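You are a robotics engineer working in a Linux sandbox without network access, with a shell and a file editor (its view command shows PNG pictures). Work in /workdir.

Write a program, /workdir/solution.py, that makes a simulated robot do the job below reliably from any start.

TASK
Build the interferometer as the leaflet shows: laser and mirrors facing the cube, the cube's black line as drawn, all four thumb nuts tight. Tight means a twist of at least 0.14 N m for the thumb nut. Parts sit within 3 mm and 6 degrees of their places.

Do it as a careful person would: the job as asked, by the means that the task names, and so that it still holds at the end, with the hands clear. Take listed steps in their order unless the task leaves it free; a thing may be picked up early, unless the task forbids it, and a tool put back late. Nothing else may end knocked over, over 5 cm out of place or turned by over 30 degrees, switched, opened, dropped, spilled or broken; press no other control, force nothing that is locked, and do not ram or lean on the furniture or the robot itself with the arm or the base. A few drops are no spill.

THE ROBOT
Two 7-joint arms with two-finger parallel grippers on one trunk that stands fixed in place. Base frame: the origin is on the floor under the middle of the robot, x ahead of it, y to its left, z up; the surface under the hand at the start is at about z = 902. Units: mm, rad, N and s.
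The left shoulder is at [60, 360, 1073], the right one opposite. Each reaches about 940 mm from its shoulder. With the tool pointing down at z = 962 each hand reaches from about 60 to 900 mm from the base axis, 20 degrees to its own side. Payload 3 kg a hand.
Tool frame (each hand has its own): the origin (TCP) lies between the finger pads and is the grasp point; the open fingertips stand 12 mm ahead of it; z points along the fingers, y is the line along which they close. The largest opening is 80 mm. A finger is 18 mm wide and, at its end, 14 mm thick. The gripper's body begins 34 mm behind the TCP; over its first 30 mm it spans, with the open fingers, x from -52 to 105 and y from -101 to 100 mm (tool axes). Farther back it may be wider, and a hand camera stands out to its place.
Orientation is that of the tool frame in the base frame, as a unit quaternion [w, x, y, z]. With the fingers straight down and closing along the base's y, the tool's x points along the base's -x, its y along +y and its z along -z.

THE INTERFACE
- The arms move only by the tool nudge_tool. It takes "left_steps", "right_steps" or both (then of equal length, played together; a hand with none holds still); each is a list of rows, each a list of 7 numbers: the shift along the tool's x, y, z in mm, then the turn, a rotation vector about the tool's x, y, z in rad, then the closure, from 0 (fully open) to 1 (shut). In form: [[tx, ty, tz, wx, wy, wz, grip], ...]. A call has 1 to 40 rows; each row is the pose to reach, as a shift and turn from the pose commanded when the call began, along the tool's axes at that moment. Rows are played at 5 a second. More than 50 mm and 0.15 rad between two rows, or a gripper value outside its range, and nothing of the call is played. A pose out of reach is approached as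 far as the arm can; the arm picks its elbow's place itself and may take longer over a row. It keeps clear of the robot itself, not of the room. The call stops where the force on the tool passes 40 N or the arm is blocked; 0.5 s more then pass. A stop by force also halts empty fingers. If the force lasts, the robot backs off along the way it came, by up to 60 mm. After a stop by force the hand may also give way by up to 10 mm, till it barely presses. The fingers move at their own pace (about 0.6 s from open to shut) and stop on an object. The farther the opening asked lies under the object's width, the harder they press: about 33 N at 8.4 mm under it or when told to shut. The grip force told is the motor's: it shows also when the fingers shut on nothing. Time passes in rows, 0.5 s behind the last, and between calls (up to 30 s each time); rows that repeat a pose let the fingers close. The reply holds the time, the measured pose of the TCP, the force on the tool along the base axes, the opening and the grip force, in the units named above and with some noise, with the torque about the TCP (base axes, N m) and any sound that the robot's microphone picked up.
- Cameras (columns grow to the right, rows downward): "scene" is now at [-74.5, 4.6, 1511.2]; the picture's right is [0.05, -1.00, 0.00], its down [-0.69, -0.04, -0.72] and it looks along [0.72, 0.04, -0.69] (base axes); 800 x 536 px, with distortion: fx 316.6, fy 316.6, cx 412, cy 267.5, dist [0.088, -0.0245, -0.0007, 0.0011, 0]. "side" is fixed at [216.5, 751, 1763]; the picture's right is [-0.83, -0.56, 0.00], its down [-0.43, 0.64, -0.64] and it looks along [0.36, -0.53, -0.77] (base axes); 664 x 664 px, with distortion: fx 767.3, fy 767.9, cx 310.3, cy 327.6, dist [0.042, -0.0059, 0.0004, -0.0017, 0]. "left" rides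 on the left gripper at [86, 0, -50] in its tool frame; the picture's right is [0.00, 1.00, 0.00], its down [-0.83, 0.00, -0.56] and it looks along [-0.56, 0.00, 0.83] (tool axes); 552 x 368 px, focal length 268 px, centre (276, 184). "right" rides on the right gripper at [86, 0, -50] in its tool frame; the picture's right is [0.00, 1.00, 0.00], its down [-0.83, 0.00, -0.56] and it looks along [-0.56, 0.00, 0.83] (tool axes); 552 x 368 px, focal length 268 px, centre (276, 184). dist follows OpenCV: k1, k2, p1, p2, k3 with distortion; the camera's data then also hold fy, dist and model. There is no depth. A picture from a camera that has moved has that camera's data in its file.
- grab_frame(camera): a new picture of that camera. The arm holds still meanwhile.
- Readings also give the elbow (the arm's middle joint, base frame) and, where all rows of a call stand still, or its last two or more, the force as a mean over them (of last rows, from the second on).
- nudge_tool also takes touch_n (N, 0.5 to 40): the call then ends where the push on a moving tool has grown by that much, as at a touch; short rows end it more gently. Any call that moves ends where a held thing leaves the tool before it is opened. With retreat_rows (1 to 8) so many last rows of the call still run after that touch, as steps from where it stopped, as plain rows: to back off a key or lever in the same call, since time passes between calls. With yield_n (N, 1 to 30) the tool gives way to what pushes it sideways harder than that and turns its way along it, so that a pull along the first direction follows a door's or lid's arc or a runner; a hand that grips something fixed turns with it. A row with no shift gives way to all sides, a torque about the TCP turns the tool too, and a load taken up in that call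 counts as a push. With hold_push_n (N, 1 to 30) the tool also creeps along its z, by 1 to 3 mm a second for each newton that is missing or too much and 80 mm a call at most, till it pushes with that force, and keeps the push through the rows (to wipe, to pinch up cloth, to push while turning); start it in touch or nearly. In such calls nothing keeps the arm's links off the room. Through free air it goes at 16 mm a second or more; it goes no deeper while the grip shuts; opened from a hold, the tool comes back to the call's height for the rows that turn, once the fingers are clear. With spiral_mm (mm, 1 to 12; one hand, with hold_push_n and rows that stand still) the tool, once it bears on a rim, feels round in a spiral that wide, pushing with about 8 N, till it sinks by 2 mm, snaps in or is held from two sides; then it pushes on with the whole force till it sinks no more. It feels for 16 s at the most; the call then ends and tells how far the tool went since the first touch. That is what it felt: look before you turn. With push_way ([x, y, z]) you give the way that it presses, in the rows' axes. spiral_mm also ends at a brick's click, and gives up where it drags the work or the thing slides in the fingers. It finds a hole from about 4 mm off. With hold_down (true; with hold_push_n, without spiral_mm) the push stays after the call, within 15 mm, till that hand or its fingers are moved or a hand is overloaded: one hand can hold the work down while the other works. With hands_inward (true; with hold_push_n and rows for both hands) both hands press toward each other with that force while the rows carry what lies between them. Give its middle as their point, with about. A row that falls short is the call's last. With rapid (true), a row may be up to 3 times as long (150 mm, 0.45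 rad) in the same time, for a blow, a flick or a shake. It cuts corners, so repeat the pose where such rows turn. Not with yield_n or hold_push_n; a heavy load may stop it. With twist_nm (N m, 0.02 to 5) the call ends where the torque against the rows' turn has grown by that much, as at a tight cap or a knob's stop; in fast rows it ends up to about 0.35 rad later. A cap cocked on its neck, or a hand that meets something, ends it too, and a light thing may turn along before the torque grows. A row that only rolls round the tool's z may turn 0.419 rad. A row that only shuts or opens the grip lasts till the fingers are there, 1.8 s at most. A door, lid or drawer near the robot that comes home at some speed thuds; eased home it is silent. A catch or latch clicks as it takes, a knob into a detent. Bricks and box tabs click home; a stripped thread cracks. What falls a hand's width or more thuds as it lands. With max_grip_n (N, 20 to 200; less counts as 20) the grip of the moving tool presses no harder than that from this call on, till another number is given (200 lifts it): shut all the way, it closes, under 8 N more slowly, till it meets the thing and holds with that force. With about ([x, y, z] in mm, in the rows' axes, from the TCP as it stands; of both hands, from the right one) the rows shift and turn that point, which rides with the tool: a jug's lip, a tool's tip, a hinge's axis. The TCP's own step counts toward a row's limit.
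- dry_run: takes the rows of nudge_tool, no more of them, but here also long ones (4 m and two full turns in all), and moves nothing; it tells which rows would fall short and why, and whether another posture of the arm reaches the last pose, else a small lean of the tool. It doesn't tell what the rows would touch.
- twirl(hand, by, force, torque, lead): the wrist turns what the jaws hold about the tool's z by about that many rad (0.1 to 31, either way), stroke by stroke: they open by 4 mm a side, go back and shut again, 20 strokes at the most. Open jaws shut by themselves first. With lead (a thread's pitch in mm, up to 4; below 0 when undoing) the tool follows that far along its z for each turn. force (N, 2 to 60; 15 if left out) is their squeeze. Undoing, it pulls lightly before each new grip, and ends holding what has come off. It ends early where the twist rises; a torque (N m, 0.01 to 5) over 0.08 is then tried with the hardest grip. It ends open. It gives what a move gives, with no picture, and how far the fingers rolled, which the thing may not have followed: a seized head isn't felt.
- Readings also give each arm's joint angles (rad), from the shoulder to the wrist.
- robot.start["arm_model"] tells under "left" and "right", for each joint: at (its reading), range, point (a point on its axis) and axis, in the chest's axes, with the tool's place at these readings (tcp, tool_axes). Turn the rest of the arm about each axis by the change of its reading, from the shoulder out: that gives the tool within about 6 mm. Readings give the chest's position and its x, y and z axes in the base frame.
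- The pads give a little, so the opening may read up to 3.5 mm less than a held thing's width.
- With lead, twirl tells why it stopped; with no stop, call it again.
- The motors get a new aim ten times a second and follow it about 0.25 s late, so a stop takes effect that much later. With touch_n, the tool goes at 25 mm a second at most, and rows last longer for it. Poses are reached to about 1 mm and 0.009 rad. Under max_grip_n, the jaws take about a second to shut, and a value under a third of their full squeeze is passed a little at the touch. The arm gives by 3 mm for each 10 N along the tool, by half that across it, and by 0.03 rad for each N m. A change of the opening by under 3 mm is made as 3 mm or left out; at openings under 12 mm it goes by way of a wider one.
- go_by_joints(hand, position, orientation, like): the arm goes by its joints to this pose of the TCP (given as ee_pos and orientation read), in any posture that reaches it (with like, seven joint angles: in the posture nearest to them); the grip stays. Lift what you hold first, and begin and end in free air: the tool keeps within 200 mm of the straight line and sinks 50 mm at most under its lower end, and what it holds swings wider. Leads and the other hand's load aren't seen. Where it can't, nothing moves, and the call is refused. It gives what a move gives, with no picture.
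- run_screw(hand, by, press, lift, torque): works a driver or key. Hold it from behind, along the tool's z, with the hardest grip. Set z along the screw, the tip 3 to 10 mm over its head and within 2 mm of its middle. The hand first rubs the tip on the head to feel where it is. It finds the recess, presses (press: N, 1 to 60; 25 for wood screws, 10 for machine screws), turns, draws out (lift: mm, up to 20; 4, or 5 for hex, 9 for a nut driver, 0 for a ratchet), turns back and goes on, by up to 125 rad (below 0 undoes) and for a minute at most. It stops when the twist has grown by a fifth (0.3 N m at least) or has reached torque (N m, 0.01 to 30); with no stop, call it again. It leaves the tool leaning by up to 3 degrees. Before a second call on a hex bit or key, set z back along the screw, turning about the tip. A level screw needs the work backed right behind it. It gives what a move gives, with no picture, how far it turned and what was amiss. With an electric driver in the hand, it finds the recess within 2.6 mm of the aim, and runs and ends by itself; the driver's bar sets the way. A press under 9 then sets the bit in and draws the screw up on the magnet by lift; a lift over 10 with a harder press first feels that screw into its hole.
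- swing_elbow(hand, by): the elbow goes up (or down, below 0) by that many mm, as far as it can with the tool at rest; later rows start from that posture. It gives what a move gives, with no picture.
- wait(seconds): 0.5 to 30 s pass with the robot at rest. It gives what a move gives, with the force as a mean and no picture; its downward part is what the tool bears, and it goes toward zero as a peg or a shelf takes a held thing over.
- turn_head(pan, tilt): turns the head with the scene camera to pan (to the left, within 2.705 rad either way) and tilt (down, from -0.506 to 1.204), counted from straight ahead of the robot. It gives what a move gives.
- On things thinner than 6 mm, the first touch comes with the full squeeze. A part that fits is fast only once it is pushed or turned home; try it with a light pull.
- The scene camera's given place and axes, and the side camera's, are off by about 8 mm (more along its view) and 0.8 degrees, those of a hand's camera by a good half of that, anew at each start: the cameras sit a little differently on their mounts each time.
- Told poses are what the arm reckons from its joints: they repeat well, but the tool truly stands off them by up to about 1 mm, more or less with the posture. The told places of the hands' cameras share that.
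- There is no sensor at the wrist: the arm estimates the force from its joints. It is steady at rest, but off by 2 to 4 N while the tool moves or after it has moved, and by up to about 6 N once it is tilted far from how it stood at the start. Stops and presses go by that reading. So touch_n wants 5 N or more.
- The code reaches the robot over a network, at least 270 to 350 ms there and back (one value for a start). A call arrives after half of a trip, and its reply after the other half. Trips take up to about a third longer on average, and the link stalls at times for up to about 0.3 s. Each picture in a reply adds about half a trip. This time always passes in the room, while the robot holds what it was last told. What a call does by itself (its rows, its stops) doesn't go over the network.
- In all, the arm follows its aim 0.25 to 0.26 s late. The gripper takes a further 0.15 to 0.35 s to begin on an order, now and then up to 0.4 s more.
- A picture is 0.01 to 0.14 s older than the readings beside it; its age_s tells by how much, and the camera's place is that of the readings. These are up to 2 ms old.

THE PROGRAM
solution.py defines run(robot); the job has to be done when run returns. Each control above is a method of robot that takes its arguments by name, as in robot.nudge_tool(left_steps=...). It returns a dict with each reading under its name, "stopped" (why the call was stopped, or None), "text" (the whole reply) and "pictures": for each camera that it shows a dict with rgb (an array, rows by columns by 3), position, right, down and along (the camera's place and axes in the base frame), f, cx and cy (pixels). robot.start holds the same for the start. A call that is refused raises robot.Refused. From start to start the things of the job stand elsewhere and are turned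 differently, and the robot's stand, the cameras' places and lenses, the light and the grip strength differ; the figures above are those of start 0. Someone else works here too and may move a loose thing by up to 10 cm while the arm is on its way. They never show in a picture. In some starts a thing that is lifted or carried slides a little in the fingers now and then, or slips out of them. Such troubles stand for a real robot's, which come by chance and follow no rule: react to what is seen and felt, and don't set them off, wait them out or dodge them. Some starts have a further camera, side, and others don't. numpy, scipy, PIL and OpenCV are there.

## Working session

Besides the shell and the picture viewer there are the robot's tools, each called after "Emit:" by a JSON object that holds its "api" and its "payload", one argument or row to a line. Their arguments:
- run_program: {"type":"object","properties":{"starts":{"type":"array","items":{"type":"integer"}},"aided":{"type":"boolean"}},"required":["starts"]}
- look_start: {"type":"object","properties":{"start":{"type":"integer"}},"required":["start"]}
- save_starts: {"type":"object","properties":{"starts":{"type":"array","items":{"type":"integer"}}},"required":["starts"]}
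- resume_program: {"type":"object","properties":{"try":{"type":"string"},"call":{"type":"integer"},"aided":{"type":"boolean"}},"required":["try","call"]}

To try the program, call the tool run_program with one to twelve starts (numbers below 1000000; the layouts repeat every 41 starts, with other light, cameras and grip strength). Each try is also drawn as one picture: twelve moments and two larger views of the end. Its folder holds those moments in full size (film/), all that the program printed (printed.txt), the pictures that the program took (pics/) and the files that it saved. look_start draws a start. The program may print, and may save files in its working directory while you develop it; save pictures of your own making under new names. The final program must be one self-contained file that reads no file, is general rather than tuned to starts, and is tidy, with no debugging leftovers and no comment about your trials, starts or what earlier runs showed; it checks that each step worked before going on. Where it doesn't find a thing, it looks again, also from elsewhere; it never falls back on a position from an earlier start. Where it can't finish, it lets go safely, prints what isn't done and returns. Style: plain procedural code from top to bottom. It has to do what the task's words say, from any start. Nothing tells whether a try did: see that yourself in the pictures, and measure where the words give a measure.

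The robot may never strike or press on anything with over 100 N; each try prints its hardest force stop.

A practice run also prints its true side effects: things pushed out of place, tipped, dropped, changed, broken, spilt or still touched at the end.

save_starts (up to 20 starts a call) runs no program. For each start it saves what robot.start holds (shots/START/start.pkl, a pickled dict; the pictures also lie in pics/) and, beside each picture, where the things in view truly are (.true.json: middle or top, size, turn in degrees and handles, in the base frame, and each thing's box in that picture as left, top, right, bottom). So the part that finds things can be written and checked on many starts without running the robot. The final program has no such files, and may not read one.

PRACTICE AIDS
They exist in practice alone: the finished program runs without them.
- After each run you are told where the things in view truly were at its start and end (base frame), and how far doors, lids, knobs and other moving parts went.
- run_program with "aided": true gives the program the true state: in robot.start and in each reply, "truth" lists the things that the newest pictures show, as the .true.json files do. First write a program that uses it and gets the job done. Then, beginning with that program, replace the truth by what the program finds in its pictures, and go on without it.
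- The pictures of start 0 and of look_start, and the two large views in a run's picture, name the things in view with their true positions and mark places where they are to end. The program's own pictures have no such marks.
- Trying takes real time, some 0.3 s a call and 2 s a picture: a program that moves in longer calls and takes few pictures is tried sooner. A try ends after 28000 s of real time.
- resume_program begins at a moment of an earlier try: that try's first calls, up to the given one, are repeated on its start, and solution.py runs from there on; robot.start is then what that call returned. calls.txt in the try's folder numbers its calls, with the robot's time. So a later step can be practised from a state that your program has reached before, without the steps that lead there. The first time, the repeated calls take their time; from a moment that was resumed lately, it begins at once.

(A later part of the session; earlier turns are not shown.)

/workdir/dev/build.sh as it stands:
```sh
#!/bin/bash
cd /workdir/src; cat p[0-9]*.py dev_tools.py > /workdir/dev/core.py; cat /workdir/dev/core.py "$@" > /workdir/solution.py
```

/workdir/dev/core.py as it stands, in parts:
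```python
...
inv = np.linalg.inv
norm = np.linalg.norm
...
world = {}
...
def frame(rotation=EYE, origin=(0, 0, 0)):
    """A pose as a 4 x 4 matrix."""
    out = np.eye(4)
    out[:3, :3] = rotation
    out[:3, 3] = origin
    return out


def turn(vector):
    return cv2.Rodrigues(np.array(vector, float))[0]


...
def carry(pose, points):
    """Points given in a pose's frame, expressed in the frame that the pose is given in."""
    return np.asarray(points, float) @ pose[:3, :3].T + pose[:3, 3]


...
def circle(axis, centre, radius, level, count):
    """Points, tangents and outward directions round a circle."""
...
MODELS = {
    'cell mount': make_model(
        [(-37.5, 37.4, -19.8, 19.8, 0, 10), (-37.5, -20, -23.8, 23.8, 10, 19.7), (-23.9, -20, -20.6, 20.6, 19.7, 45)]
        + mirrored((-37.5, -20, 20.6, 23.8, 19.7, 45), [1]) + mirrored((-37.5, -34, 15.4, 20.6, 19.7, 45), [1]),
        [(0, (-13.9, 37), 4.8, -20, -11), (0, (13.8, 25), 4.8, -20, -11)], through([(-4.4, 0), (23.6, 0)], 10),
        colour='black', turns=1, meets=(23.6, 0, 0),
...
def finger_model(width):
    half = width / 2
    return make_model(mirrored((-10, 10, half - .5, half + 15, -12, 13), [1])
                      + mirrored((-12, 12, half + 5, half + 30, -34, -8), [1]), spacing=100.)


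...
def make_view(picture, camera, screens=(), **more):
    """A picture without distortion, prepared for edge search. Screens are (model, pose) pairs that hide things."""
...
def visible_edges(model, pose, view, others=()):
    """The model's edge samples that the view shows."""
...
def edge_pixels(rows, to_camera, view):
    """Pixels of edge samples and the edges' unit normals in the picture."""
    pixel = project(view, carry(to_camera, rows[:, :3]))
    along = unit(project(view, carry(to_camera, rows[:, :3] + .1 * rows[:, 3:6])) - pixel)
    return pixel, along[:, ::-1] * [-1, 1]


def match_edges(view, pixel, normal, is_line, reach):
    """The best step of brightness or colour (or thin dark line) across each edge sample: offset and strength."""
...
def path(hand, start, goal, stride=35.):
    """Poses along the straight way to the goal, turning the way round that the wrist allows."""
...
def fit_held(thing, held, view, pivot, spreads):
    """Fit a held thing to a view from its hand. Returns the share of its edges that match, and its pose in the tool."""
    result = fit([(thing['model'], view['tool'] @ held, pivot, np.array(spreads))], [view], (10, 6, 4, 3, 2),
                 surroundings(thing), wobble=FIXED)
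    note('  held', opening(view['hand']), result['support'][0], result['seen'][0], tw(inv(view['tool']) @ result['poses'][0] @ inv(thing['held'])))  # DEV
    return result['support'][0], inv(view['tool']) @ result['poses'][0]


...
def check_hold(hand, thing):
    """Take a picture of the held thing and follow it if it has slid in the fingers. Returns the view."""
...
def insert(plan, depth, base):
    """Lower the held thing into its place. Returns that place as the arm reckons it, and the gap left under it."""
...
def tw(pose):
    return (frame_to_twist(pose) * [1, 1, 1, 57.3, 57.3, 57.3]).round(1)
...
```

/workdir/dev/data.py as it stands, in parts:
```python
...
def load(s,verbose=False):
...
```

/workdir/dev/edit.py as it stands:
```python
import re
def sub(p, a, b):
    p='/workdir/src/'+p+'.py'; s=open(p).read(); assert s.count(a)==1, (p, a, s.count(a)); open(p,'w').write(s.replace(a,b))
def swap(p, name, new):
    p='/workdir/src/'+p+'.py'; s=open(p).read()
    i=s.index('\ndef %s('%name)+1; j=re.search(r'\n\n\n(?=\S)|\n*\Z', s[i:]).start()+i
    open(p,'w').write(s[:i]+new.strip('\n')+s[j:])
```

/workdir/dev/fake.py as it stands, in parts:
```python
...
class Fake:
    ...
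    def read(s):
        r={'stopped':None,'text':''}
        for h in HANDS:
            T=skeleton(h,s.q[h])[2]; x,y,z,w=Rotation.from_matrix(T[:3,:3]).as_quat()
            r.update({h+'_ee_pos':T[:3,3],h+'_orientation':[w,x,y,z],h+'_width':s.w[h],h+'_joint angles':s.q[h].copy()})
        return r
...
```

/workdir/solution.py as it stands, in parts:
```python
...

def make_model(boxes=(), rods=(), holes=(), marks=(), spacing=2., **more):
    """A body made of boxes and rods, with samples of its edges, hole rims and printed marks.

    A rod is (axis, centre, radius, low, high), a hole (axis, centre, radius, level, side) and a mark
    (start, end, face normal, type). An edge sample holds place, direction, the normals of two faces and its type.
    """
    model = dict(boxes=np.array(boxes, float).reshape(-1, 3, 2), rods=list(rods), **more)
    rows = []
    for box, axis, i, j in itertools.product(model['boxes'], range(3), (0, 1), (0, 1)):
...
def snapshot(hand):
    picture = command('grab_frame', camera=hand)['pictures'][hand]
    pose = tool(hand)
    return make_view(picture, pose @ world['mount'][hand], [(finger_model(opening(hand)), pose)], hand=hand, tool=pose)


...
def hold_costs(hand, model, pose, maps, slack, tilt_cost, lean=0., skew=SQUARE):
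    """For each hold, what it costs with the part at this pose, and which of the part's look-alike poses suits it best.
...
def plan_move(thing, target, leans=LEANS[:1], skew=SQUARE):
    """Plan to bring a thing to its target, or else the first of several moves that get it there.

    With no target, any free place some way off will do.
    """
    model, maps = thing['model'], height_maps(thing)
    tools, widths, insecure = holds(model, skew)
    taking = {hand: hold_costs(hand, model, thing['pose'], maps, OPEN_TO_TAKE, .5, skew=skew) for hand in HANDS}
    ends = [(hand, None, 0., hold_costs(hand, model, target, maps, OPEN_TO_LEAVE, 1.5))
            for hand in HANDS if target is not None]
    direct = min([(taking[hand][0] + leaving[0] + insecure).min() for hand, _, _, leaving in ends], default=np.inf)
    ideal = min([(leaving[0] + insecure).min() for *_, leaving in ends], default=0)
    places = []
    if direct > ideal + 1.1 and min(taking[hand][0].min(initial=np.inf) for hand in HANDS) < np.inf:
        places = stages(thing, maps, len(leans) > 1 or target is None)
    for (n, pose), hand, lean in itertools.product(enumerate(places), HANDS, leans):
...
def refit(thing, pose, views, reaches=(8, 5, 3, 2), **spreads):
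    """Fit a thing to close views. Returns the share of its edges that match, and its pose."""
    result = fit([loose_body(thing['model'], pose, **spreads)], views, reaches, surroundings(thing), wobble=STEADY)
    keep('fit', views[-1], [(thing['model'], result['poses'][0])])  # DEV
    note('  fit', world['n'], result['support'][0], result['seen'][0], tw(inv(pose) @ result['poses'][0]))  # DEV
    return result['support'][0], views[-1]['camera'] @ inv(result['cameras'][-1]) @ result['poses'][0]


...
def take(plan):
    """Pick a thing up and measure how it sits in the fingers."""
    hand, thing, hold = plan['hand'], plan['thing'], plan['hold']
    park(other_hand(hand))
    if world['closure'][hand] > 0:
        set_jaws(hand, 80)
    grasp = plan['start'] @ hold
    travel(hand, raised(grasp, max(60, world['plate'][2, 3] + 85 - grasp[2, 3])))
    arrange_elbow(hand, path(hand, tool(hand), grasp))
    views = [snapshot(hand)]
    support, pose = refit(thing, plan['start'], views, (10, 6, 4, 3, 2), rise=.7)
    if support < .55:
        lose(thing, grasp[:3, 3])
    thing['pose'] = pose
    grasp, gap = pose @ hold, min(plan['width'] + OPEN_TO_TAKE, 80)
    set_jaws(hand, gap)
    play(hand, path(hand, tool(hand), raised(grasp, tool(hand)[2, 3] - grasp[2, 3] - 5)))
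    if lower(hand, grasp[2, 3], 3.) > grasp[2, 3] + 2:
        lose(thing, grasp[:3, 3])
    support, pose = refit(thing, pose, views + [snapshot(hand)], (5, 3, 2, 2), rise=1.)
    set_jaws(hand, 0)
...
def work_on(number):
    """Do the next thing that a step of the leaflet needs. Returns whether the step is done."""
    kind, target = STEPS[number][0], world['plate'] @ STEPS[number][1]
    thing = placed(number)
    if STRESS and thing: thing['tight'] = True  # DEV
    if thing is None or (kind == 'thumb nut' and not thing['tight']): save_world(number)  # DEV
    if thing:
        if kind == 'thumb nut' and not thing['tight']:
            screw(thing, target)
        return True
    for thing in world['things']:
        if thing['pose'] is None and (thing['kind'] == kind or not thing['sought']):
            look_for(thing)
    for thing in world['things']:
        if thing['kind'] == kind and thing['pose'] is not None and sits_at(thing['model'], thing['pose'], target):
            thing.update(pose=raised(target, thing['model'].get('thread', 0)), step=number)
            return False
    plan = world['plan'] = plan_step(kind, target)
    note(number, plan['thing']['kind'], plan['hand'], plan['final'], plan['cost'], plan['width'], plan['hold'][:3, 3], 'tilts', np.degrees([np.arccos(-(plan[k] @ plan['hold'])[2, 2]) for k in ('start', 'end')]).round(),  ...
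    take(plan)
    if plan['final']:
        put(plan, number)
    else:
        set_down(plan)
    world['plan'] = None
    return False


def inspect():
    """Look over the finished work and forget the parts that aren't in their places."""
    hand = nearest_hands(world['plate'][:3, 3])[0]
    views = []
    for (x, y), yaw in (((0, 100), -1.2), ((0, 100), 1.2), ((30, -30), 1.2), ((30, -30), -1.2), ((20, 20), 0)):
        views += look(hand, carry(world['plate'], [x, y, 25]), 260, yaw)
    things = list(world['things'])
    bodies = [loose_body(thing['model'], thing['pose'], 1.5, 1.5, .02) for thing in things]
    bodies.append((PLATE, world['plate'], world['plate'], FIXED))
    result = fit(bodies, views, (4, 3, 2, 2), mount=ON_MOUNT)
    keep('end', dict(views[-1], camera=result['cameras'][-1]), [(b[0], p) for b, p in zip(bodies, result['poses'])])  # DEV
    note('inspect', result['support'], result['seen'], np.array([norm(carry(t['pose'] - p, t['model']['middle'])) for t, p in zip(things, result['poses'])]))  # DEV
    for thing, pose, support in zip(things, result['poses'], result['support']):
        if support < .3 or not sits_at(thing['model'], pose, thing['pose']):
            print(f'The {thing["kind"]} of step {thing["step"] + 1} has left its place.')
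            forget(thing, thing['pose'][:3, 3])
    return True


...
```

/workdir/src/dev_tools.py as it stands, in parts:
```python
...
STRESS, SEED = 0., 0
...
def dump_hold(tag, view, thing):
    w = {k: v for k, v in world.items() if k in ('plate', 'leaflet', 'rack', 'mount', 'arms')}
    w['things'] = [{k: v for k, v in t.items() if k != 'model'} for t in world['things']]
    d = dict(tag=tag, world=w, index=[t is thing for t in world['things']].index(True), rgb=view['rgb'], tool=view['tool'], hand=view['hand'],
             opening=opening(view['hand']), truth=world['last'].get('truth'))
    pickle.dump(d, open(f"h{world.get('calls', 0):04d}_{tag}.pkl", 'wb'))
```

```bash
cd /workdir && cat src/p7.py | sed -n '150,400p'
```

```text
def resting(model, rotation, place):
    """The pose of a turned model that stands on the ground with its middle over a place."""
    pose = frame(rotation, place - rotation @ model['middle'])
    local = carry(inv(world['plate']) @ pose, model['corners'])
    ground = ground_level(*carry(inv(world['plate']), place)[:2])
    return raised(pose, ground - local[:, 2].min())


def loose_body(model, pose, slide=4., rise=1., tilt=.04):
    """A body for a fit that may slide, rise and tilt about the point under its middle."""
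    middle = carry(pose, model['middle'])
    pivot = upright(middle[0], middle[1], carry(pose, model['corners'])[:, 2].min())
    return model, pose, pivot, spread(slide, rise, tilt, .15)


def nearest_views(views, place, count=4):
    corners = place + grid([-15, 15], [-15, 15], [15]).reshape(-1, 3)
    shown = [view for view in views if unhidden(view, corners).sum() > 2]
    return sorted(shown, key=lambda view: norm(view['camera'][:3, 3] - place))[:count]


def about_middle(model, rotation):
    return frame(rotation, model['middle'] - rotation @ model['middle'])


def tumble(model, tries, views, others):
    """Let the best of the tried poses breed tipped and shifted ones, for a part that leans on something."""
    dice, shifts = np.random.default_rng(0), grid(*[np.arange(-7.5, 8, 2.5)] * 3).reshape(-1, 3)
    for width in (.3, .3, .2, .12, .07):
        tries = sorted(tries, key=lambda item: -item[0])
        parents = []
        for _, pose in tries:
            if len(parents) >= 100 * width:
                break
            if all(norm((pose - other)[:3] * [1, 1, 1, .03]) > width for other in parents):
                parents.append(pose)
        for pose in parents * 12:
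            child = pose @ about_middle(model, turn(dice.normal(0, width, 3)))
            scores = edge_scores(model, child, shifts, views, others)
            tries.append((scores.max(), frame(EYE, shifts[scores.argmax()]) @ child))
    return tries


def search(model, place, views, rotations, others=(), leaning=False):
    """The best pose of a model that rests near a place in one of the rotations. Returns its score and the pose."""
    span = 9 + .8 * model['radius']
    lifts = [0, 9, 18, 27, 36][:5 if is_taken(place + 5 * UP[None], span) else 2] if leaning else [0]
    shifts = grid(*[np.arange(-span, span + 1, 3. + leaning)] * 2, lifts).reshape(-1, 3)
    shifts = shifts[norm(shifts[:, :2], axis=1) < span]
    tries = []
    for rotation in rotations:
        period = 2 * np.pi / (model.get('turns', 1) if abs(rotation[2, 2]) > .99 else 1)
        for yaw in np.arange(0, period, min(4.5 / model['radius'], .27)):
            pose = resting(model, turn([0, 0, yaw]) @ rotation, place)
            scores = edge_scores(model, pose, shifts, views, others)
            offset = shifts[scores.argmax()]
            pose = frame(EYE, offset) @ pose if leaning else resting(model, pose[:3, :3], place + offset)
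            tries.append((scores.max(), pose))
    if leaning:
        tries = tumble(model, tries, views, others)
    best = (0., None)
    for _, pose in sorted(tries, key=lambda item: -item[0])[:3 + len(rotations)]:
        if leaning:
            result = fit([loose_body(model, pose, 4., 4., .15)], views, (9, 7, 5, 3, 2, 2), others)
        else:
            result = fit([loose_body(model, pose)], views, (4, 3, 2), others)
        pose, in_sight = result['poses'][0], min(2 * result['seen'][0] / len(model['edges']), 1)
        score = result['support'][0] * in_sight
        if 'colour' in model:
            score *= min(.4 + colour_share(model, pose, views, others), 1) * is_possible(model, pose)
        if score > best[0]:
            best = (score, pose)
    return best


def mark_evidence(model, pose, view, others):
    """How much a view speaks for (above 0) or against a part's marks and rims being where this pose has them."""
    rows = visible_edges(model, pose, view, others)
    rows = rows[rows[:, 12] == FLAT]
    if not len(rows):
        return 0.
    pixel, normal = edge_pixels(rows, inv(view['camera']) @ pose, view)
    offset, strength = match_edges(view, pixel, normal, rows[:, 12] == LINE, 2)
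    return (strength ** 2 / (strength ** 2 + 36) * (abs(offset) < 1.2) - .35).sum()


def right_way_round(model, pose, views, others, trust=0.):
    """Of the poses that give a part the same outline, the one whose marks and rims the views bear out best."""
    options = []
    for rotation in Rotation.create_group('O').as_matrix() if model.get('marked') else [EYE]:
        flip = about_middle(model, rotation)
        if norm(carry(flip, model['corners'])[:, None] - model['corners'], axis=2).min(1).max() < 1.5:
            evidence = sum(mark_evidence(model, pose @ flip, view, others) for view in views)
            options.append((evidence + .1 * (pose @ flip)[2, 2] + trust * np.allclose(rotation, EYE), pose @ flip))
    if len(options) > 1: note('  ways', trust, np.array(sorted(o[0] for o in options)).round()[-4:], [round(o[0]) for o in options if np.allclose(o[1], pose)], model['colour'])  # DEV
    return max(options, key=lambda option: option[0])[1]


def find_rack(blobs, views):
    """Look at the red and blue blobs for the rack with the cells that haven't been taken from it."""
    cells = [thing for thing in world['things'] if thing['in rack']]
    tops = [(cell['slot'] - 4.5, cell['slot'] + 4.5, -20, 20, 20, 58) for cell in cells]
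    filled, options = make_model([RACK_BOX] + tops, spacing=3.), []
    for place in [place for _, place, shares in blobs if cells and shares['red'] + shares['blue'] > .1][:5]:
        near = nearest_views(views, place)
        score, pose = search(filled, place, near, [EYE], surroundings())
        for rack in (pose, pose @ upright(0, 0, 0, np.pi)) if score > .5 else ():
            poses = [rack @ upright(cell['slot'], 0, RACK_FLOOR) for cell in cells]
            shares = [colour_share(cell['model'], at, near, [(RACK, rack)]) for cell, at in zip(cells, poses)]
            options.append((score + np.mean(shares), rack, poses, shares))
    score, rack, poses, shares = max(options, key=lambda option: option[0], default=(0, None, [], [0]))
    note('rack', score, np.array(shares))  # DEV
    if max(shares) > .35:
        world['rack'] = rack
        for cell, at, share in zip(cells, poses, shares):
            cell.update({'pose': at} if share > .2 else {'in rack': False})


def placed(number):
    """The thing that has been put into the place of a step, if any."""
    return next((thing for thing in world['things'] if thing['step'] == number), None)


def missing(kind):
    return [thing for thing in world['things'] if thing['kind'] == kind and thing['pose'] is None]


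def is_taken(points, margin):
    """Whether a known thing stands on a good part of the points."""
    return any(inside(model, carry(inv(pose), points), margin).mean() > .15 for model, pose in solids())


def is_possible(model, pose):
    """Whether a part at this pose is on the bench, and not in the ground, behind the leaflet or in another thing."""
    points = carry(pose, filling(model)[::7])
    x, y, z = carry(inv(world['plate']), points).T
    on_bench = within(np.add(WORK_AREA, [-30, 30, -30, 30]), x, y).all() and -5 < (z - ground_level(x, y)).min() < 70
    behind = within((3, 999, *LEAFLET_AREA[2:]), *carry(inv(world['leaflet'] @ LEAFLET_LEAN), points).T[:2])
    return bool(on_bench and behind.mean() < .1 and not is_taken(points, 0.))


def accept(guess):
    """Give the guessed pose to a missing thing of its kind, if it can be there."""
    model, pose = MODELS[guess['kind']], guess['pose']
    if missing(guess['kind']) and is_possible(model, pose):
        pose = right_way_round(model, pose, guess['views'], surroundings())
        note('  found', guess['kind'], guess['score'], tw(inv(world['plate']) @ pose))  # DEV
        keep('found', guess['views'][0], [(model, pose)])  # DEV
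        missing(guess['kind'])[0].update({'pose': pose, 'in rack': False})


def forget(thing, place):
    """Give up a thing's pose. With a cell in the rack, the rack and the other cells in it are given up too."""
    lost = [thing]
    if thing['in rack']:
        world['rack'], lost = None, [other for other in world['things'] if other['in rack']]
    for other in lost:
        other.update(pose=None, held=None, step=None, sought=False)
        other['last place'] = np.r_[place[:2], world['plate'][2, 3]]


def review(views, place):
    """Forget the loose things near a place if views that ought to show them well show nothing of them."""
    for thing in world['things']:
        model, pose = thing['model'], thing['pose']
        if pose is not None and thing['step'] is None and norm(pose[:3, 3] - place) < 150:
            near = nearest_views(views, carry(pose, model['middle']) + 20 * UP)
            result = fit([loose_body(model, pose, 2.)], near, (3, 2), surroundings(thing))
            note('  review', model.get('colour'), result['support'][0], result['seen'][0])  # DEV
            if result['seen'][0] > 100 and result['support'][0] < .35:
                forget(thing, pose[:3, 3])


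def search_seats(thing, views):
    """Look whether a lost thing has come to rest in its slot of the rack, or in or on a place that is meant for it."""
    model, guesses = thing['model'], []
    seats = [(world['plate'] @ place, depth, False) for number, (kind, place, depth, _) in enumerate(STEPS)
             if kind == thing['kind'] and placed(number) is None]
    if thing['slot'] is not None and world['rack'] is not None:
        seats.append((world['rack'] @ upright(thing['slot'], 0, RACK_FLOOR), 16, True))
    for seat, depth, in_rack in seats:
        if views and norm((seat[:3, 3] - thing['last place'])[:2]) < 70 and not is_taken(carry(seat, [[0, 0, 40]]), 0.):
            base = (RACK, world['rack']) if in_rack else (PLATE, world['plate'])
            others = [other for other in solids() if other[0] is not base[0]]
            cameras = fit([(*base, base[1], FIXED)], views, (4, 3, 2), others, 2 * ARM_WOBBLE)['cameras']
            aligned = [dict(view, camera=camera) for view, camera in zip(views, cameras)]
            for height, tilt in itertools.product(np.arange(0, depth + 1, 4), (.02, .15)):
                body = loose_body(model, raised(seat, height), 2., 3., tilt)
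                result = fit([body], aligned, (6, 4, 3, 2), surroundings(), STEADY)
                pose = result['poses'][0]
                score = result['support'][0] * min(.4 + colour_share(model, pose, aligned, surroundings()), 1)
                guesses.append((score - .3 * tilt, pose, aligned, in_rack))
    score, pose, aligned, in_rack = max(guesses, key=lambda guess: guess[0], default=(0, None, None, None))
    if guesses: note('  at seat', score, in_rack, tw(inv(world['plate']) @ pose))  # DEV
    if score > .62:
        thing.update({'pose': right_way_round(model, pose, aligned, surroundings()), 'in rack': in_rack})


def examine(blobs, views, manner):
    """Find missing things that are standing, lying or leaning at the blobs. Returns the doubtful guesses."""
    if world['rack'] is None:
        find_rack(blobs, views)
    doubtful = []
    for blob in blobs:
        strength, place, shares = blob
        near, guesses = nearest_views(views, place), []
        coloured = max(shares[name] for name in ('red', 'blue', 'orange', 'brass', 'green')) > .5
        for kind, model in MODELS.items():
            likely = shares[model['colour']] > .15 or (model['colour'] in ('white', 'slate') and not coloured)
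            if likely and missing(kind) and (manner == 'leaning' or not is_taken(place + 5 * UP[None], 3.)):
                rotations = [EYE] if manner == 'standing' else rests(model)
                score, pose = search(model, place, near, rotations, surroundings(), manner == 'leaning')
                if score:
                    score += min(.15 * (strength - 1.5), .05)
                    guesses.append(dict(score=score, kind=kind, pose=pose, views=near, blob=blob))
        best = max(guesses, key=lambda guess: guess['score'], default=None)
        if best and best['score'] > (.68 if manner == 'lying' else .64):
            accept(best)
        else:
            doubtful += guesses
    return sorted(doubtful, key=lambda guess: -guess['score'])


def identify(views, place, reach):
    """Search the views round a place for lost things, which may lie any way up. Returns the doubtful guesses."""
    blobs = sorted(find_blobs(views, surroundings()), key=lambda blob: norm(blob[1] - place) / reach - blob[0])[:12]
    doubtful = examine(blobs, views, 'lying')
    promise = [max([guess['score'] for guess in doubtful if guess['blob'] is blob], default=0) + .1 * blob[0]
               for blob in blobs]
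    blobs = [blobs[k] for k in np.argsort(promise)[:-4:-1] if blobs[k][0] > .8]
    return doubtful + examine(blobs + [(1.3, place, dict.fromkeys(COLOURS, 1.))], views, 'leaning')
```

```bash
cd /workdir && python3 - <<'P'
import cv2, numpy as np, pickle, glob
fs=['k058_slid','k059_slid','k061_above','k062_fit']
ims=[cv2.imread(f'runs/035_start64/{f}.jpg')[0:736, 300:780] for f in fs]
cv2.imwrite('v/cells.png', np.hstack(ims))
for f in sorted(glob.glob('runs/035_start64/h*.pkl')):
    d=pickle.load(open(f,'rb')); t=d['truth']; t=t['things'] if isinstance(t,dict) else t
    T=d['tool']
    c=min([x for x in t if x['name']=='mirror cell'], key=lambda x: np.linalg.norm(np.array(x['centre'])-T[:3,3]))
    H=d['world']['things'][d['index']]['held']
    print(f[-15:], (np.linalg.inv(T)@np.r_[c['centre'],1])[:3].round(1), 'tilt', c.get('tilt'), 'tool tilt', np.degrees(np.arccos(-T[2,2])).round(1), 'prior', (H@[0,0,27,1])[:3].round(1), np.degrees(np.arctan2(H[0,2],-H[2,2])).round(1))
P
ls runs/035_start64/film
```

```text
/h0333_take.pkl [ 1.1 -0.4 15.1] tilt 0 tool tilt 0.6 prior [ 1.1  0.  16. ] 0.0
h0337_check.pkl [ 1.5 -0.2 15.5] tilt 1 tool tilt 0.5 prior [ 1.   0.3 16. ] 0.1
h0339_check.pkl [ 1.3  0.5 15.7] tilt 7 tool tilt 7.1 prior [-4.4  0.7 26.4] 7.2
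h0347_check.pkl [ 2.2  0.  14.2] tilt 11 tool tilt 8.9 prior [-1.9  0.3 23.4] 8.6
h0349_check.pkl [ 1.7  0.  15.3] tilt 10 tool tilt 7.6 prior [-1.5  0.5 23.5] 7.9
h0358_check.pkl [ 2.3  0.3 14.1] tilt 13 tool tilt 8.1 prior [-1.4  0.3 23.5] 7.8
h0360_check.pkl [ 2.8  0.1 14.6] tilt 12 tool tilt 7.2 prior [-1.3  0.6 23.5] 7.6
/h0386_take.pkl [-0.6 -0.6 16.2] tilt 0 tool tilt 0.4 prior [-0.3  0.  15.8] 0.8
h0390_check.pkl [-0.4 -0.6 15.9] tilt 1 tool tilt 1.4 prior [-0.4 -0.2 15.8] 1.6
h0392_check.pkl [-1.1 -0.4 15.4] tilt 1 tool tilt 1.8 prior [-0.4 -0.2 15.9] 1.6
/h0420_take.pkl [-0.3  0.1 14.6] tilt 0 tool tilt 0.3 prior [ 0.3  0.  16. ] -0.7
h0424_check.pkl [ 0.4  0.3 14.7] tilt 1 tool tilt 1.1 prior [ 0.3  0.4 16. ] -0.9
h0426_check.pkl [-0.6 -0.1 14. ] tilt 11 tool tilt 11.0 prior [-7.1  0.7 28.5] 11.1
h0439_check.pkl [ 1.4  0.1 13.8] tilt 17 tool tilt 13.1 prior [-5.4  0.4 27.3] 13.3
h0441_check.pkl [ 0.7  0.1 14.2] tilt 16 tool tilt 12.6 prior [-5.1  0.6 27.4] 12.9
00_0s.png
01_41s.png
02_83s.png
03_116s.png
04_214s.png
05_313s.png
06_438s.png
07_617s.png
08_854s.png
09_1008s.png
10_1186s.png
11_1342s.png
```

View /workdir/v/cells.png

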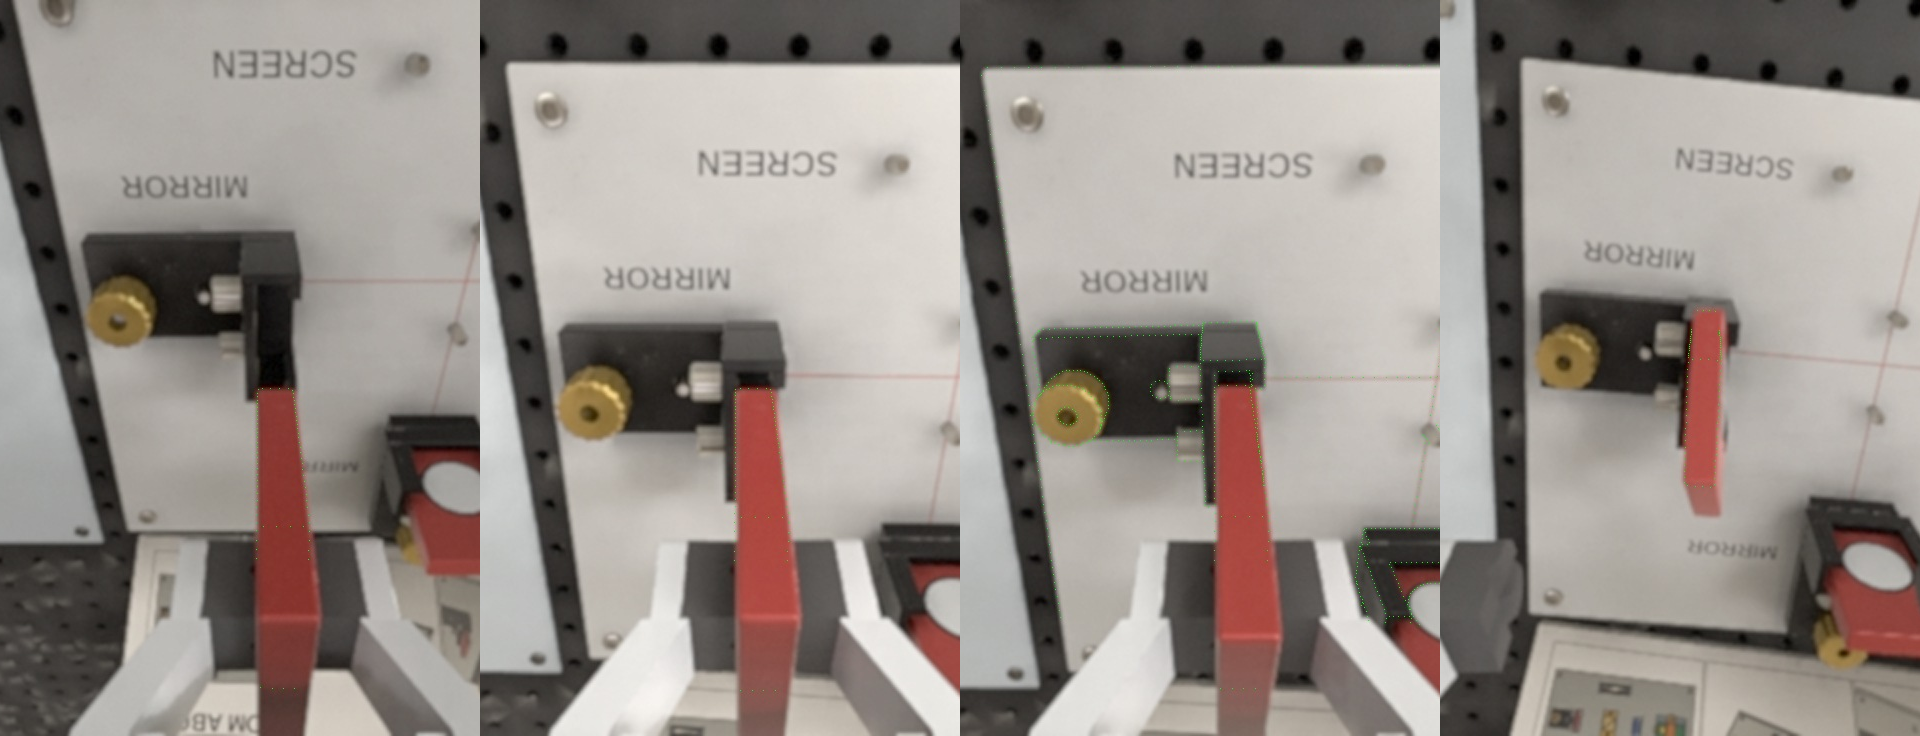

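```bash
cd /workdir && cat > dev/holdtest.py <<'P'
import sys, pickle, glob, types, importlib.util, numpy as np
def load(path='/workdir/dev/core.py', patches=()):
    src=open(path).read()
    for a,b in patches:
        assert src.count(a)==1,(a,src.count(a)); src=src.replace(a,b)
    m=types.ModuleType('core'); exec(compile(src,path,'exec'), m.__dict__)
    m.note=lambda *a: None; m.keep=lambda *a: None; m.dump_hold=lambda *a: None
    return m
def setup(m, d):
    import copy
    w=copy.deepcopy(d['world'])
    for t in w['things']: t['model']=m.MODELS[t['kind']]
    m.world.update(w); m.world['reading']={d['hand']+'_width': d['opening']}
    pic=dict(rgb=d['rgb'], f=268., cx=276., cy=184.)
    view=m.make_view(pic, d['tool']@w['mount'][d['hand']], [(m.finger_model(d['opening']), d['tool'])], hand=d['hand'], tool=d['tool'])
    m.snapshot=lambda hand: view
    return w['things'][d['index']], view
def truth(d, kind):
    t=d['truth']; t=t['things'] if isinstance(t,dict) else t; T=d['tool']
    c=[x for x in t if x['name']==kind]
    if not c: return None
    c=min(c, key=lambda x: np.linalg.norm(np.array(x['centre'])-T[:3,3]))
    return (np.linalg.inv(T)@np.r_[c['centre'],1])[:3], c
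P
cat > /tmp/w/t1.py <<'P'
import sys; sys.path.insert(0,'/workdir/dev')
from holdtest import *
np.set_printoptions(precision=1, suppress=True, linewidth=200)
DENSE=[("count = max(1, round((box[axis, 1] - box[axis, 0]) / spacing))","count = max(more.get('fewest',1), round((box[axis, 1] - box[axis, 0]) / spacing))"),("colour=colour, turns=turns, marked=True,","colour=colour, turns=turns, marked=True, fewest=18,")]
TOL=[("(abs(miss) < .8)).sum()","(abs(miss) < np.maximum(.8, 100 / place[:, 2]))).sum()")]
for name,p in (('old',[]),('dense',DENSE),('tol',TOL),('both',DENSE+TOL)):
    m=load(patches=p); print(name)
    for f in sorted(glob.glob('/workdir/runs/035_start64/h*.pkl')):
        d=pickle.load(open(f,'rb')); thing,view=setup(m,d)
        if d['tag']=='take':
            level = view['tool'] @ m.frame(m.turn([0, np.arctan2(view['tool'][2, 0], view['tool'][2, 2]), 0]))
            support,held=m.fit_held(thing, thing['held'], view, level, [.8, .4, .15, .007, .015, .007])
        else:
            thing.update(held=held,support=support)
            try: m.check_hold(d['hand'],thing)
            except RuntimeError as e: print(e)
            support,held=thing['support'],thing['held']
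        print('  ',f[-15:], round(support,2), m.carry(held,[0,0,27])-truth(d,thing['kind'])[0], np.degrees(np.arctan2(held[0,2],-held[2,2])).round(1), np.degrees(np.arccos(-(d['tool'])[2,2])).round(), truth(d,thing['kind'])[1]['tilt'])
P
cd /tmp/w && python3 t1.py
```

```text
old
   /h0333_take.pkl 0.67 [-0.12  0.7   0.95] 0.1 1.0 0Traceback (most recent call last):
  File "/tmp/w/t1.py", line 15, in <module>
    try: m.check_hold(d['hand'],thing)
         ~~~~~~~~~~~~^^^^^^^^^^^^^^^^^
  File "/workdir/dev/core.py", line 1749, in check_hold
    note('  SLID', world['n'], support, tw(held @ inv(thing['held'])))  # DEV
                   ~~~~~^^^^^
KeyError: 'n'
```

```bash
cd /workdir && sed -i "s/m.note=lambda \*a: None;/m.world['n']=0; m.note=lambda *a: None;/" dev/holdtest.py && cd /tmp/w && python3 t1.py
```

```text
old
   /h0333_take.pkl 0.67 [-0.12  0.7   0.95] 0.1 1.0 0
   h0337_check.pkl 0.79 [-5.88  0.91 10.86] 7.2 0.0 1
   h0339_check.pkl 0.7 [-3.2  -0.22  7.76] 8.6 7.0 7
   h0347_check.pkl 0.58 [-3.7   0.43  9.32] 7.9 9.0 11
   h0349_check.pkl 0.63 [-3.11  0.28  8.23] 7.8 8.0 10
   h0358_check.pkl 0.68 [-3.69  0.32  9.43] 7.6 8.0 13
   h0360_check.pkl 0.68 [-2.46  0.26  5.33] 4.7 7.0 12
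   /h0386_take.pkl 0.99 [ 0.21  0.37 -0.4 ] 1.6 0.0 0
   h0390_check.pkl 0.94 [-0.    0.36 -0.01] 1.6 1.0 1
   h0392_check.pkl 0.93 [0.78 0.23 0.5 ] 1.5 2.0 1
   /h0420_take.pkl 0.61 [0.6  0.21 1.44] -0.9 0.0 0
   h0424_check.pkl 0.78 [-7.54  0.43 13.79] 11.1 1.0 1
   h0426_check.pkl 0.66 [-4.85  0.5  13.28] 13.3 11.0 11
   h0439_check.pkl 0.56 [-6.55  0.51 13.64] 12.9 13.0 17
   h0441_check.pkl 0.49 [-5.68  0.12 13.28] 12.7 13.0 16
dense
   /h0333_take.pkl 0.72 [-0.11  0.71  0.95] 0.1 1.0 0
   h0337_check.pkl 0.67 [ 0.42  0.33 -0.69] -0.5 0.0 1
   h0339_check.pkl 0.67 [ 0.52 -0.3  -0.75] -0.1 7.0 7
   h0347_check.pkl 0.66 [0.09 0.29 0.67] -1.3 9.0 11
   h0349_check.pkl 0.69 [ 0.59  0.36 -0.39] -1.3 8.0 10
   h0358_check.pkl 0.65 [0.32 0.06 0.14] -3.1 8.0 13
   h0360_check.pkl 0.66 [-0.19  0.24 -0.4 ] -3.1 7.0 12
   /h0386_take.pkl 0.97 [ 0.19  0.37 -0.39] 1.6 0.0 0
   h0390_check.pkl 0.95 [0.02 0.36 0.01] 1.5 1.0 1
   h0392_check.pkl 0.92 [0.77 0.23 0.49] 1.5 2.0 1
   /h0420_take.pkl 0.66 [0.6  0.21 1.44] -0.9 0.0 0
   h0424_check.pkl 0.79 [-5.3   0.24  5.47] -4.3 1.0 1
   h0426_check.pkl 0.75 [-4.22  0.48  6.09] -4.1 11.0 11
   h0439_check.pkl 0.76 [-3.12  0.23  2.72] -5.6 13.0 17
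   h0441_check.pkl 0.88 [-2.32  0.13  2.28] -5.7 13.0 16
tol
   /h0333_take.pkl 0.81 [-0.12  0.7   0.95] 0.1 1.0 0
   h0337_check.pkl 0.88 [-2.77  0.69  7.25] 8.9 0.0 1
   h0339_check.pkl 0.74 [-2.58 -0.27  7.04] 8.9 7.0 7
   h0347_check.pkl 0.66 [-3.12  0.36  8.58] 8.3 9.0 11
   h0349_check.pkl 0.68 [-2.51  0.24  7.47] 8.2 8.0 10
   h0358_check.pkl 0.73 [-3.07  0.25  8.68] 7.9 8.0 13
   h0360_check.pkl 0.64 [-3.52  0.25  8.16] 7.9 7.0 12
   /h0386_take.pkl 0.99 [ 0.21  0.37 -0.4 ] 1.6 0.0 0
   h0390_check.pkl 0.98 [-0.    0.36 -0.01] 1.6 1.0 1
   h0392_check.pkl 0.95 [0.78 0.23 0.5 ] 1.5 2.0 1
   /h0420_take.pkl 0.86 [0.6  0.21 1.44] -0.9 0.0 0
   h0424_check.pkl 0.81 [-7.54  0.43 13.79] 11.1 1.0 1
   h0426_check.pkl 0.67 [-4.85  0.5  13.28] 13.3 11.0 11
   h0439_check.pkl 0.62 [-6.55  0.51 13.64] 12.9 13.0 17
   h0441_check.pkl 0.53 [-5.68  0.12 13.28] 12.7 13.0 16
both
   /h0333_take.pkl 0.81 [-0.11  0.71  0.95] 0.1 1.0 0
   h0337_check.pkl 0.7 [ 0.42  0.33 -0.69] -0.5 0.0 1
   h0339_check.pkl 0.74 [ 0.52 -0.3  -0.75] -0.1 7.0 7
   h0347_check.pkl 0.7 [0.09 0.29 0.67] -1.3 9.0 11
   h0349_check.pkl 0.78 [ 0.59  0.36 -0.39] -1.3 8.0 10
   h0358_check.pkl 0.78 [-1.5   0.13  1.95] -6.4 8.0 13
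   h0360_check.pkl 0.77 [-2.04  0.32  1.46] -6.3 7.0 12
   /h0386_take.pkl 0.98 [ 0.19  0.37 -0.39] 1.6 0.0 0
   h0390_check.pkl 0.98 [0.02 0.36 0.01] 1.5 1.0 1
   h0392_check.pkl 0.96 [0.77 0.23 0.49] 1.5 2.0 1
   /h0420_take.pkl 0.85 [0.6  0.21 1.44] -0.9 0.0 0
   h0424_check.pkl 0.82 [-5.3   0.24  5.47] -4.3 1.0 1
   h0426_check.pkl 0.8 [-4.22  0.48  6.09] -4.1 11.0 11
   h0439_check.pkl 0.77 [-3.12  0.23  2.72] -5.6 13.0 17
   h0441_check.pkl 0.89 [-2.32  0.13  2.28] -5.7 13.0 16
```

```bash
cat > /tmp/w/t2.py <<'P'
import sys; sys.path.insert(0,'/workdir/dev')
from holdtest import *
import cv2
m=load()
def draw(view, model, X, k=4):
    im = cv2.resize((255 * (view['rgb'][..., ::-1] / 255.) ** .7).astype(np.uint8), None, fx=k, fy=k, interpolation=cv2.INTER_CUBIC)
    rows = m.visible_edges(model, X, view, [])
    pixel, normal = m.edge_pixels(rows, m.inv(view['camera']) @ X, view)
    off, st = m.match_edges(view, pixel, normal, rows[:,12]==m.LINE, 3)
    for q,g in zip((pixel+.5)*k-.5, (pixel+off[:,None]*normal+.5)*k-.5):
        cv2.circle(im, tuple(np.round(q).astype(int)), 1, (0,255,0), -1); cv2.circle(im, tuple(np.round(g).astype(int)), 1, (255,255,0), -1)
    return im[160*k:, 235*k:335*k]
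ims=[]
for f in ['h0420_take','h0424_check','h0333_take','h0337_check']:
    d=pickle.load(open(f'/workdir/runs/035_start64/{f}.pkl','rb')); thing,view=setup(m,d)
    ims.append(draw(view, thing['model'], view['tool']@thing['held']))
    print(m.tw(m.world['mount']['right']))
cv2.imwrite('/workdir/v/cells.png', np.hstack(ims))
P
cd /tmp/w && python3 t2.py
```

```text
[ 90.8  -4.2 -53.6 -26.7 -27.2  87.1]
[ 90.8  -4.2 -53.6 -26.7 -27.2  87.1]
[ 90.8  -4.2 -53.6 -26.7 -27.2  87.1]
[ 90.8  -4.2 -53.6 -26.7 -27.2  87.1]
```

View /workdir/v/cells.png

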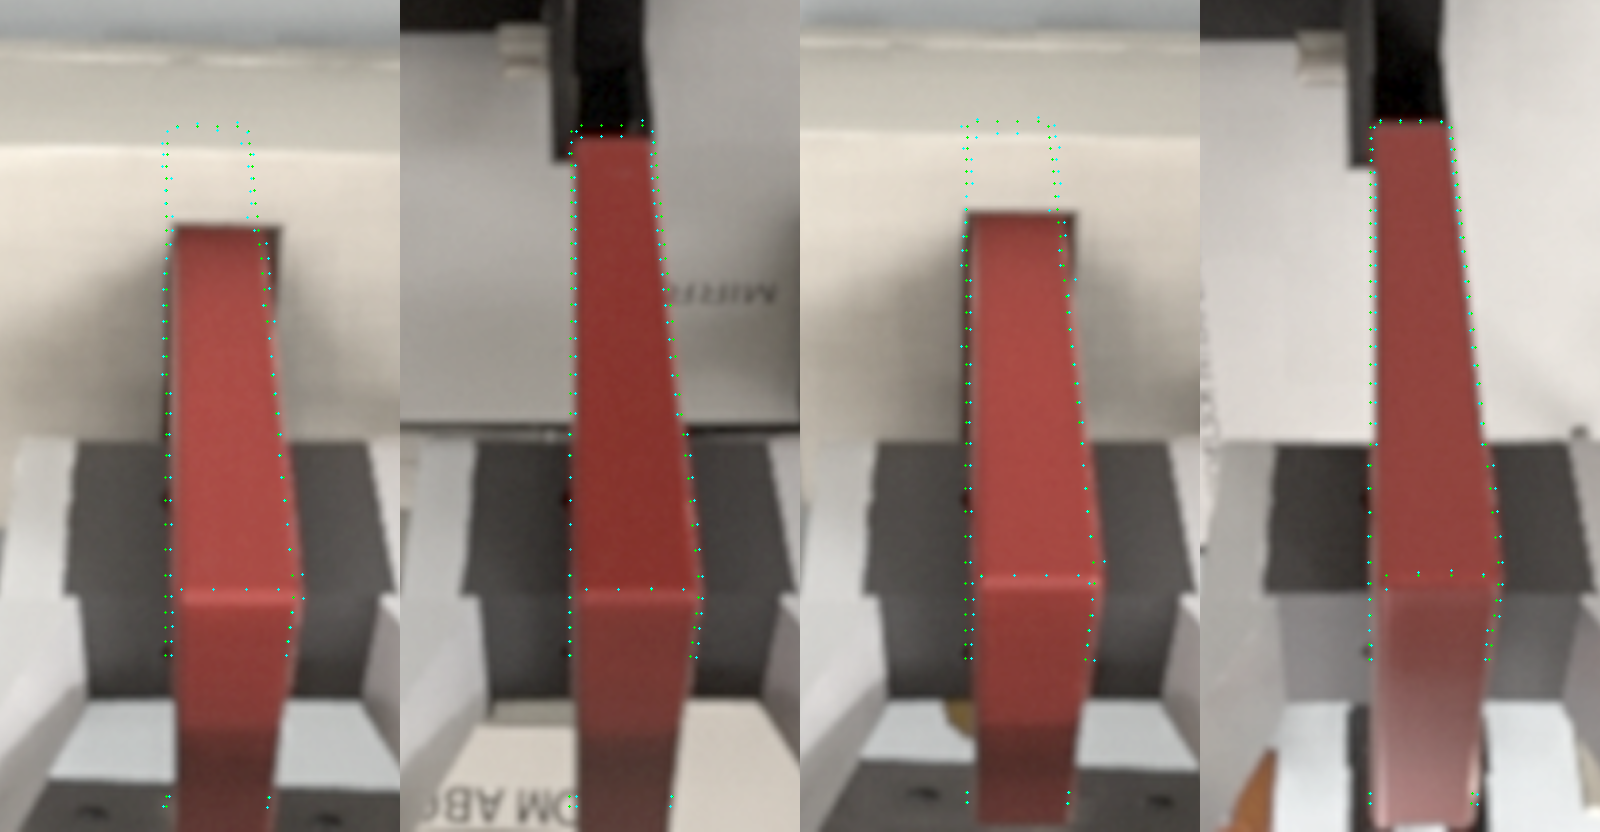

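```bash
cd /workdir && cat > dev/stats.py <<'P'
import re,glob,sys,collections
S=collections.defaultdict(collections.Counter)
for f in sorted(glob.glob('/workdir/runs/*/log.txt')):
    n=int(f.split('/')[-2][:3])
    if not int(sys.argv[1])<=n<=int(sys.argv[2]): continue
    key=None; seen=set()
    for l in open(f):
        m=re.match(r'(\d+) ([a-z ]+?) (left|right) (True|False) (\S+) (\S+)',l)
        if m:
            key=(m[2],m[4],round(float(m[6]))); S[key]['n']+=1; seen=set()
        elif key:
            for tag,pat in (('slid','SLID'),('spiral','SPIRAL'),('nogo','does not go'),('slip','slipped'),('sit','not sit'),('shifted','shifted'),('lost','not where')):
                if pat in l and tag not in seen: S[key][tag]+=1; seen.add(tag)
for k in sorted(S):
    if k[1]=='True': print(k, dict(S[k]))
P
python3 dev/stats.py 18 34
```

```text
('cell mount', 'True', 18) {'n': 15, 'lost': 1, 'slip': 2}
('cell mount', 'True', 40) {'n': 19, 'spiral': 2, 'slip': 1}
('cell mount', 'True', 48) {'n': 140, 'slip': 14, 'lost': 13, 'slid': 11, 'spiral': 9, 'sit': 1}
('clamp bridge', 'True', 18) {'n': 3, 'slid': 1, 'spiral': 1}
('clamp bridge', 'True', 62) {'n': 68, 'slip': 5, 'slid': 1, 'spiral': 2}
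('laser head', 'True', 28) {'n': 73, 'slid': 8, 'slip': 7, 'lost': 1}
('laser riser', 'True', 59) {'n': 69, 'slid': 2, 'spiral': 9, 'slip': 3, 'lost': 1}
('lens cell', 'True', 9) {'n': 70, 'slip': 6, 'slid': 3, 'sit': 1, 'spiral': 6}
('lens cell', 'True', 40) {'n': 1}
('lens holder', 'True', 48) {'n': 73, 'slip': 5, 'lost': 2, 'spiral': 1, 'slid': 1}
('mirror cell', 'True', 9) {'n': 142, 'spiral': 34, 'slip': 9, 'slid': 23, 'sit': 1, 'lost': 3, 'nogo': 3}
('mirror cell', 'True', 40) {'n': 9, 'spiral': 5}
('prism table', 'True', 33) {'n': 72, 'lost': 4, 'slip': 5, 'slid': 1}
('prism table', 'True', 54) {'n': 8, 'lost': 1, 'spiral': 1}
('splitter cube', 'True', 25) {'n': 77, 'slip': 5, 'lost': 5, 'spiral': 4, 'slid': 10}
('thumb nut', 'True', 22) {'n': 320, 'spiral': 45, 'slid': 16, 'slip': 27, 'lost': 22, 'shifted': 2}
('viewing screen', 'True', 4) {'n': 71, 'slid': 2, 'lost': 6}
```

```bash
cd /workdir && cat > /tmp/e.py <<'P'
import sys; sys.path.insert(0,'/workdir/dev')
from edit import *
sub('p1', "def make_model(boxes=(), rods=(), holes=(), marks=(), spacing=2., **more):", "def make_model(boxes=(), rods=(), holes=(), marks=(), spacing=2., fewest=1, **more):")
sub('p1', "count = max(1, round((box[axis, 1] - box[axis, 0]) / spacing))", "count = max(fewest, round((box[axis, 1] - box[axis, 0]) / spacing))")
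sub('p2', "colour=colour, turns=turns, marked=True,", "fewest=18, colour=colour, turns=turns, marked=True,")
sub('p6', """    taking = {hand: hold_costs(hand, model, thing['pose']""", """    if 'cell' in thing['kind'][-4:] and world.get('number') in WIDE: insecure = insecure + .6 * (widths < 12)  # DEV
    taking = {hand: hold_costs(hand, model, thing['pose']""")
sub('p8', """    if STRESS and thing: thing['tight'] = True  # DEV
""", """    if (STRESS or NOSCREW) and thing: thing['tight'] = True  # DEV
    world['number'] = number  # DEV
""")
sub('p8', """    views = [snapshot(hand)]
    support, pose = refit(thing, pose, views, rise=1.)
""", """    views = [snapshot(hand)]
    dump_hold('left' if plan['final'] else 'down', views[0], thing)  # DEV
    support, pose = refit(thing, pose, views, rise=1.)
""")
sub('p8', """    things = list(world['things'])
    bodies""", """    things = list(world['things'])
    for k, view in enumerate(views): dump_hold(f'end{k}', view, things[0])  # DEV
    bodies""")
P
python3 /tmp/e.py; echo "WIDE, NOSCREW = (), False" >> src/dev_tools.py; dev/build.sh; echo "WIDE, NOSCREW = (4, 14), True" >> solution.py
```

```text
(no output)
```

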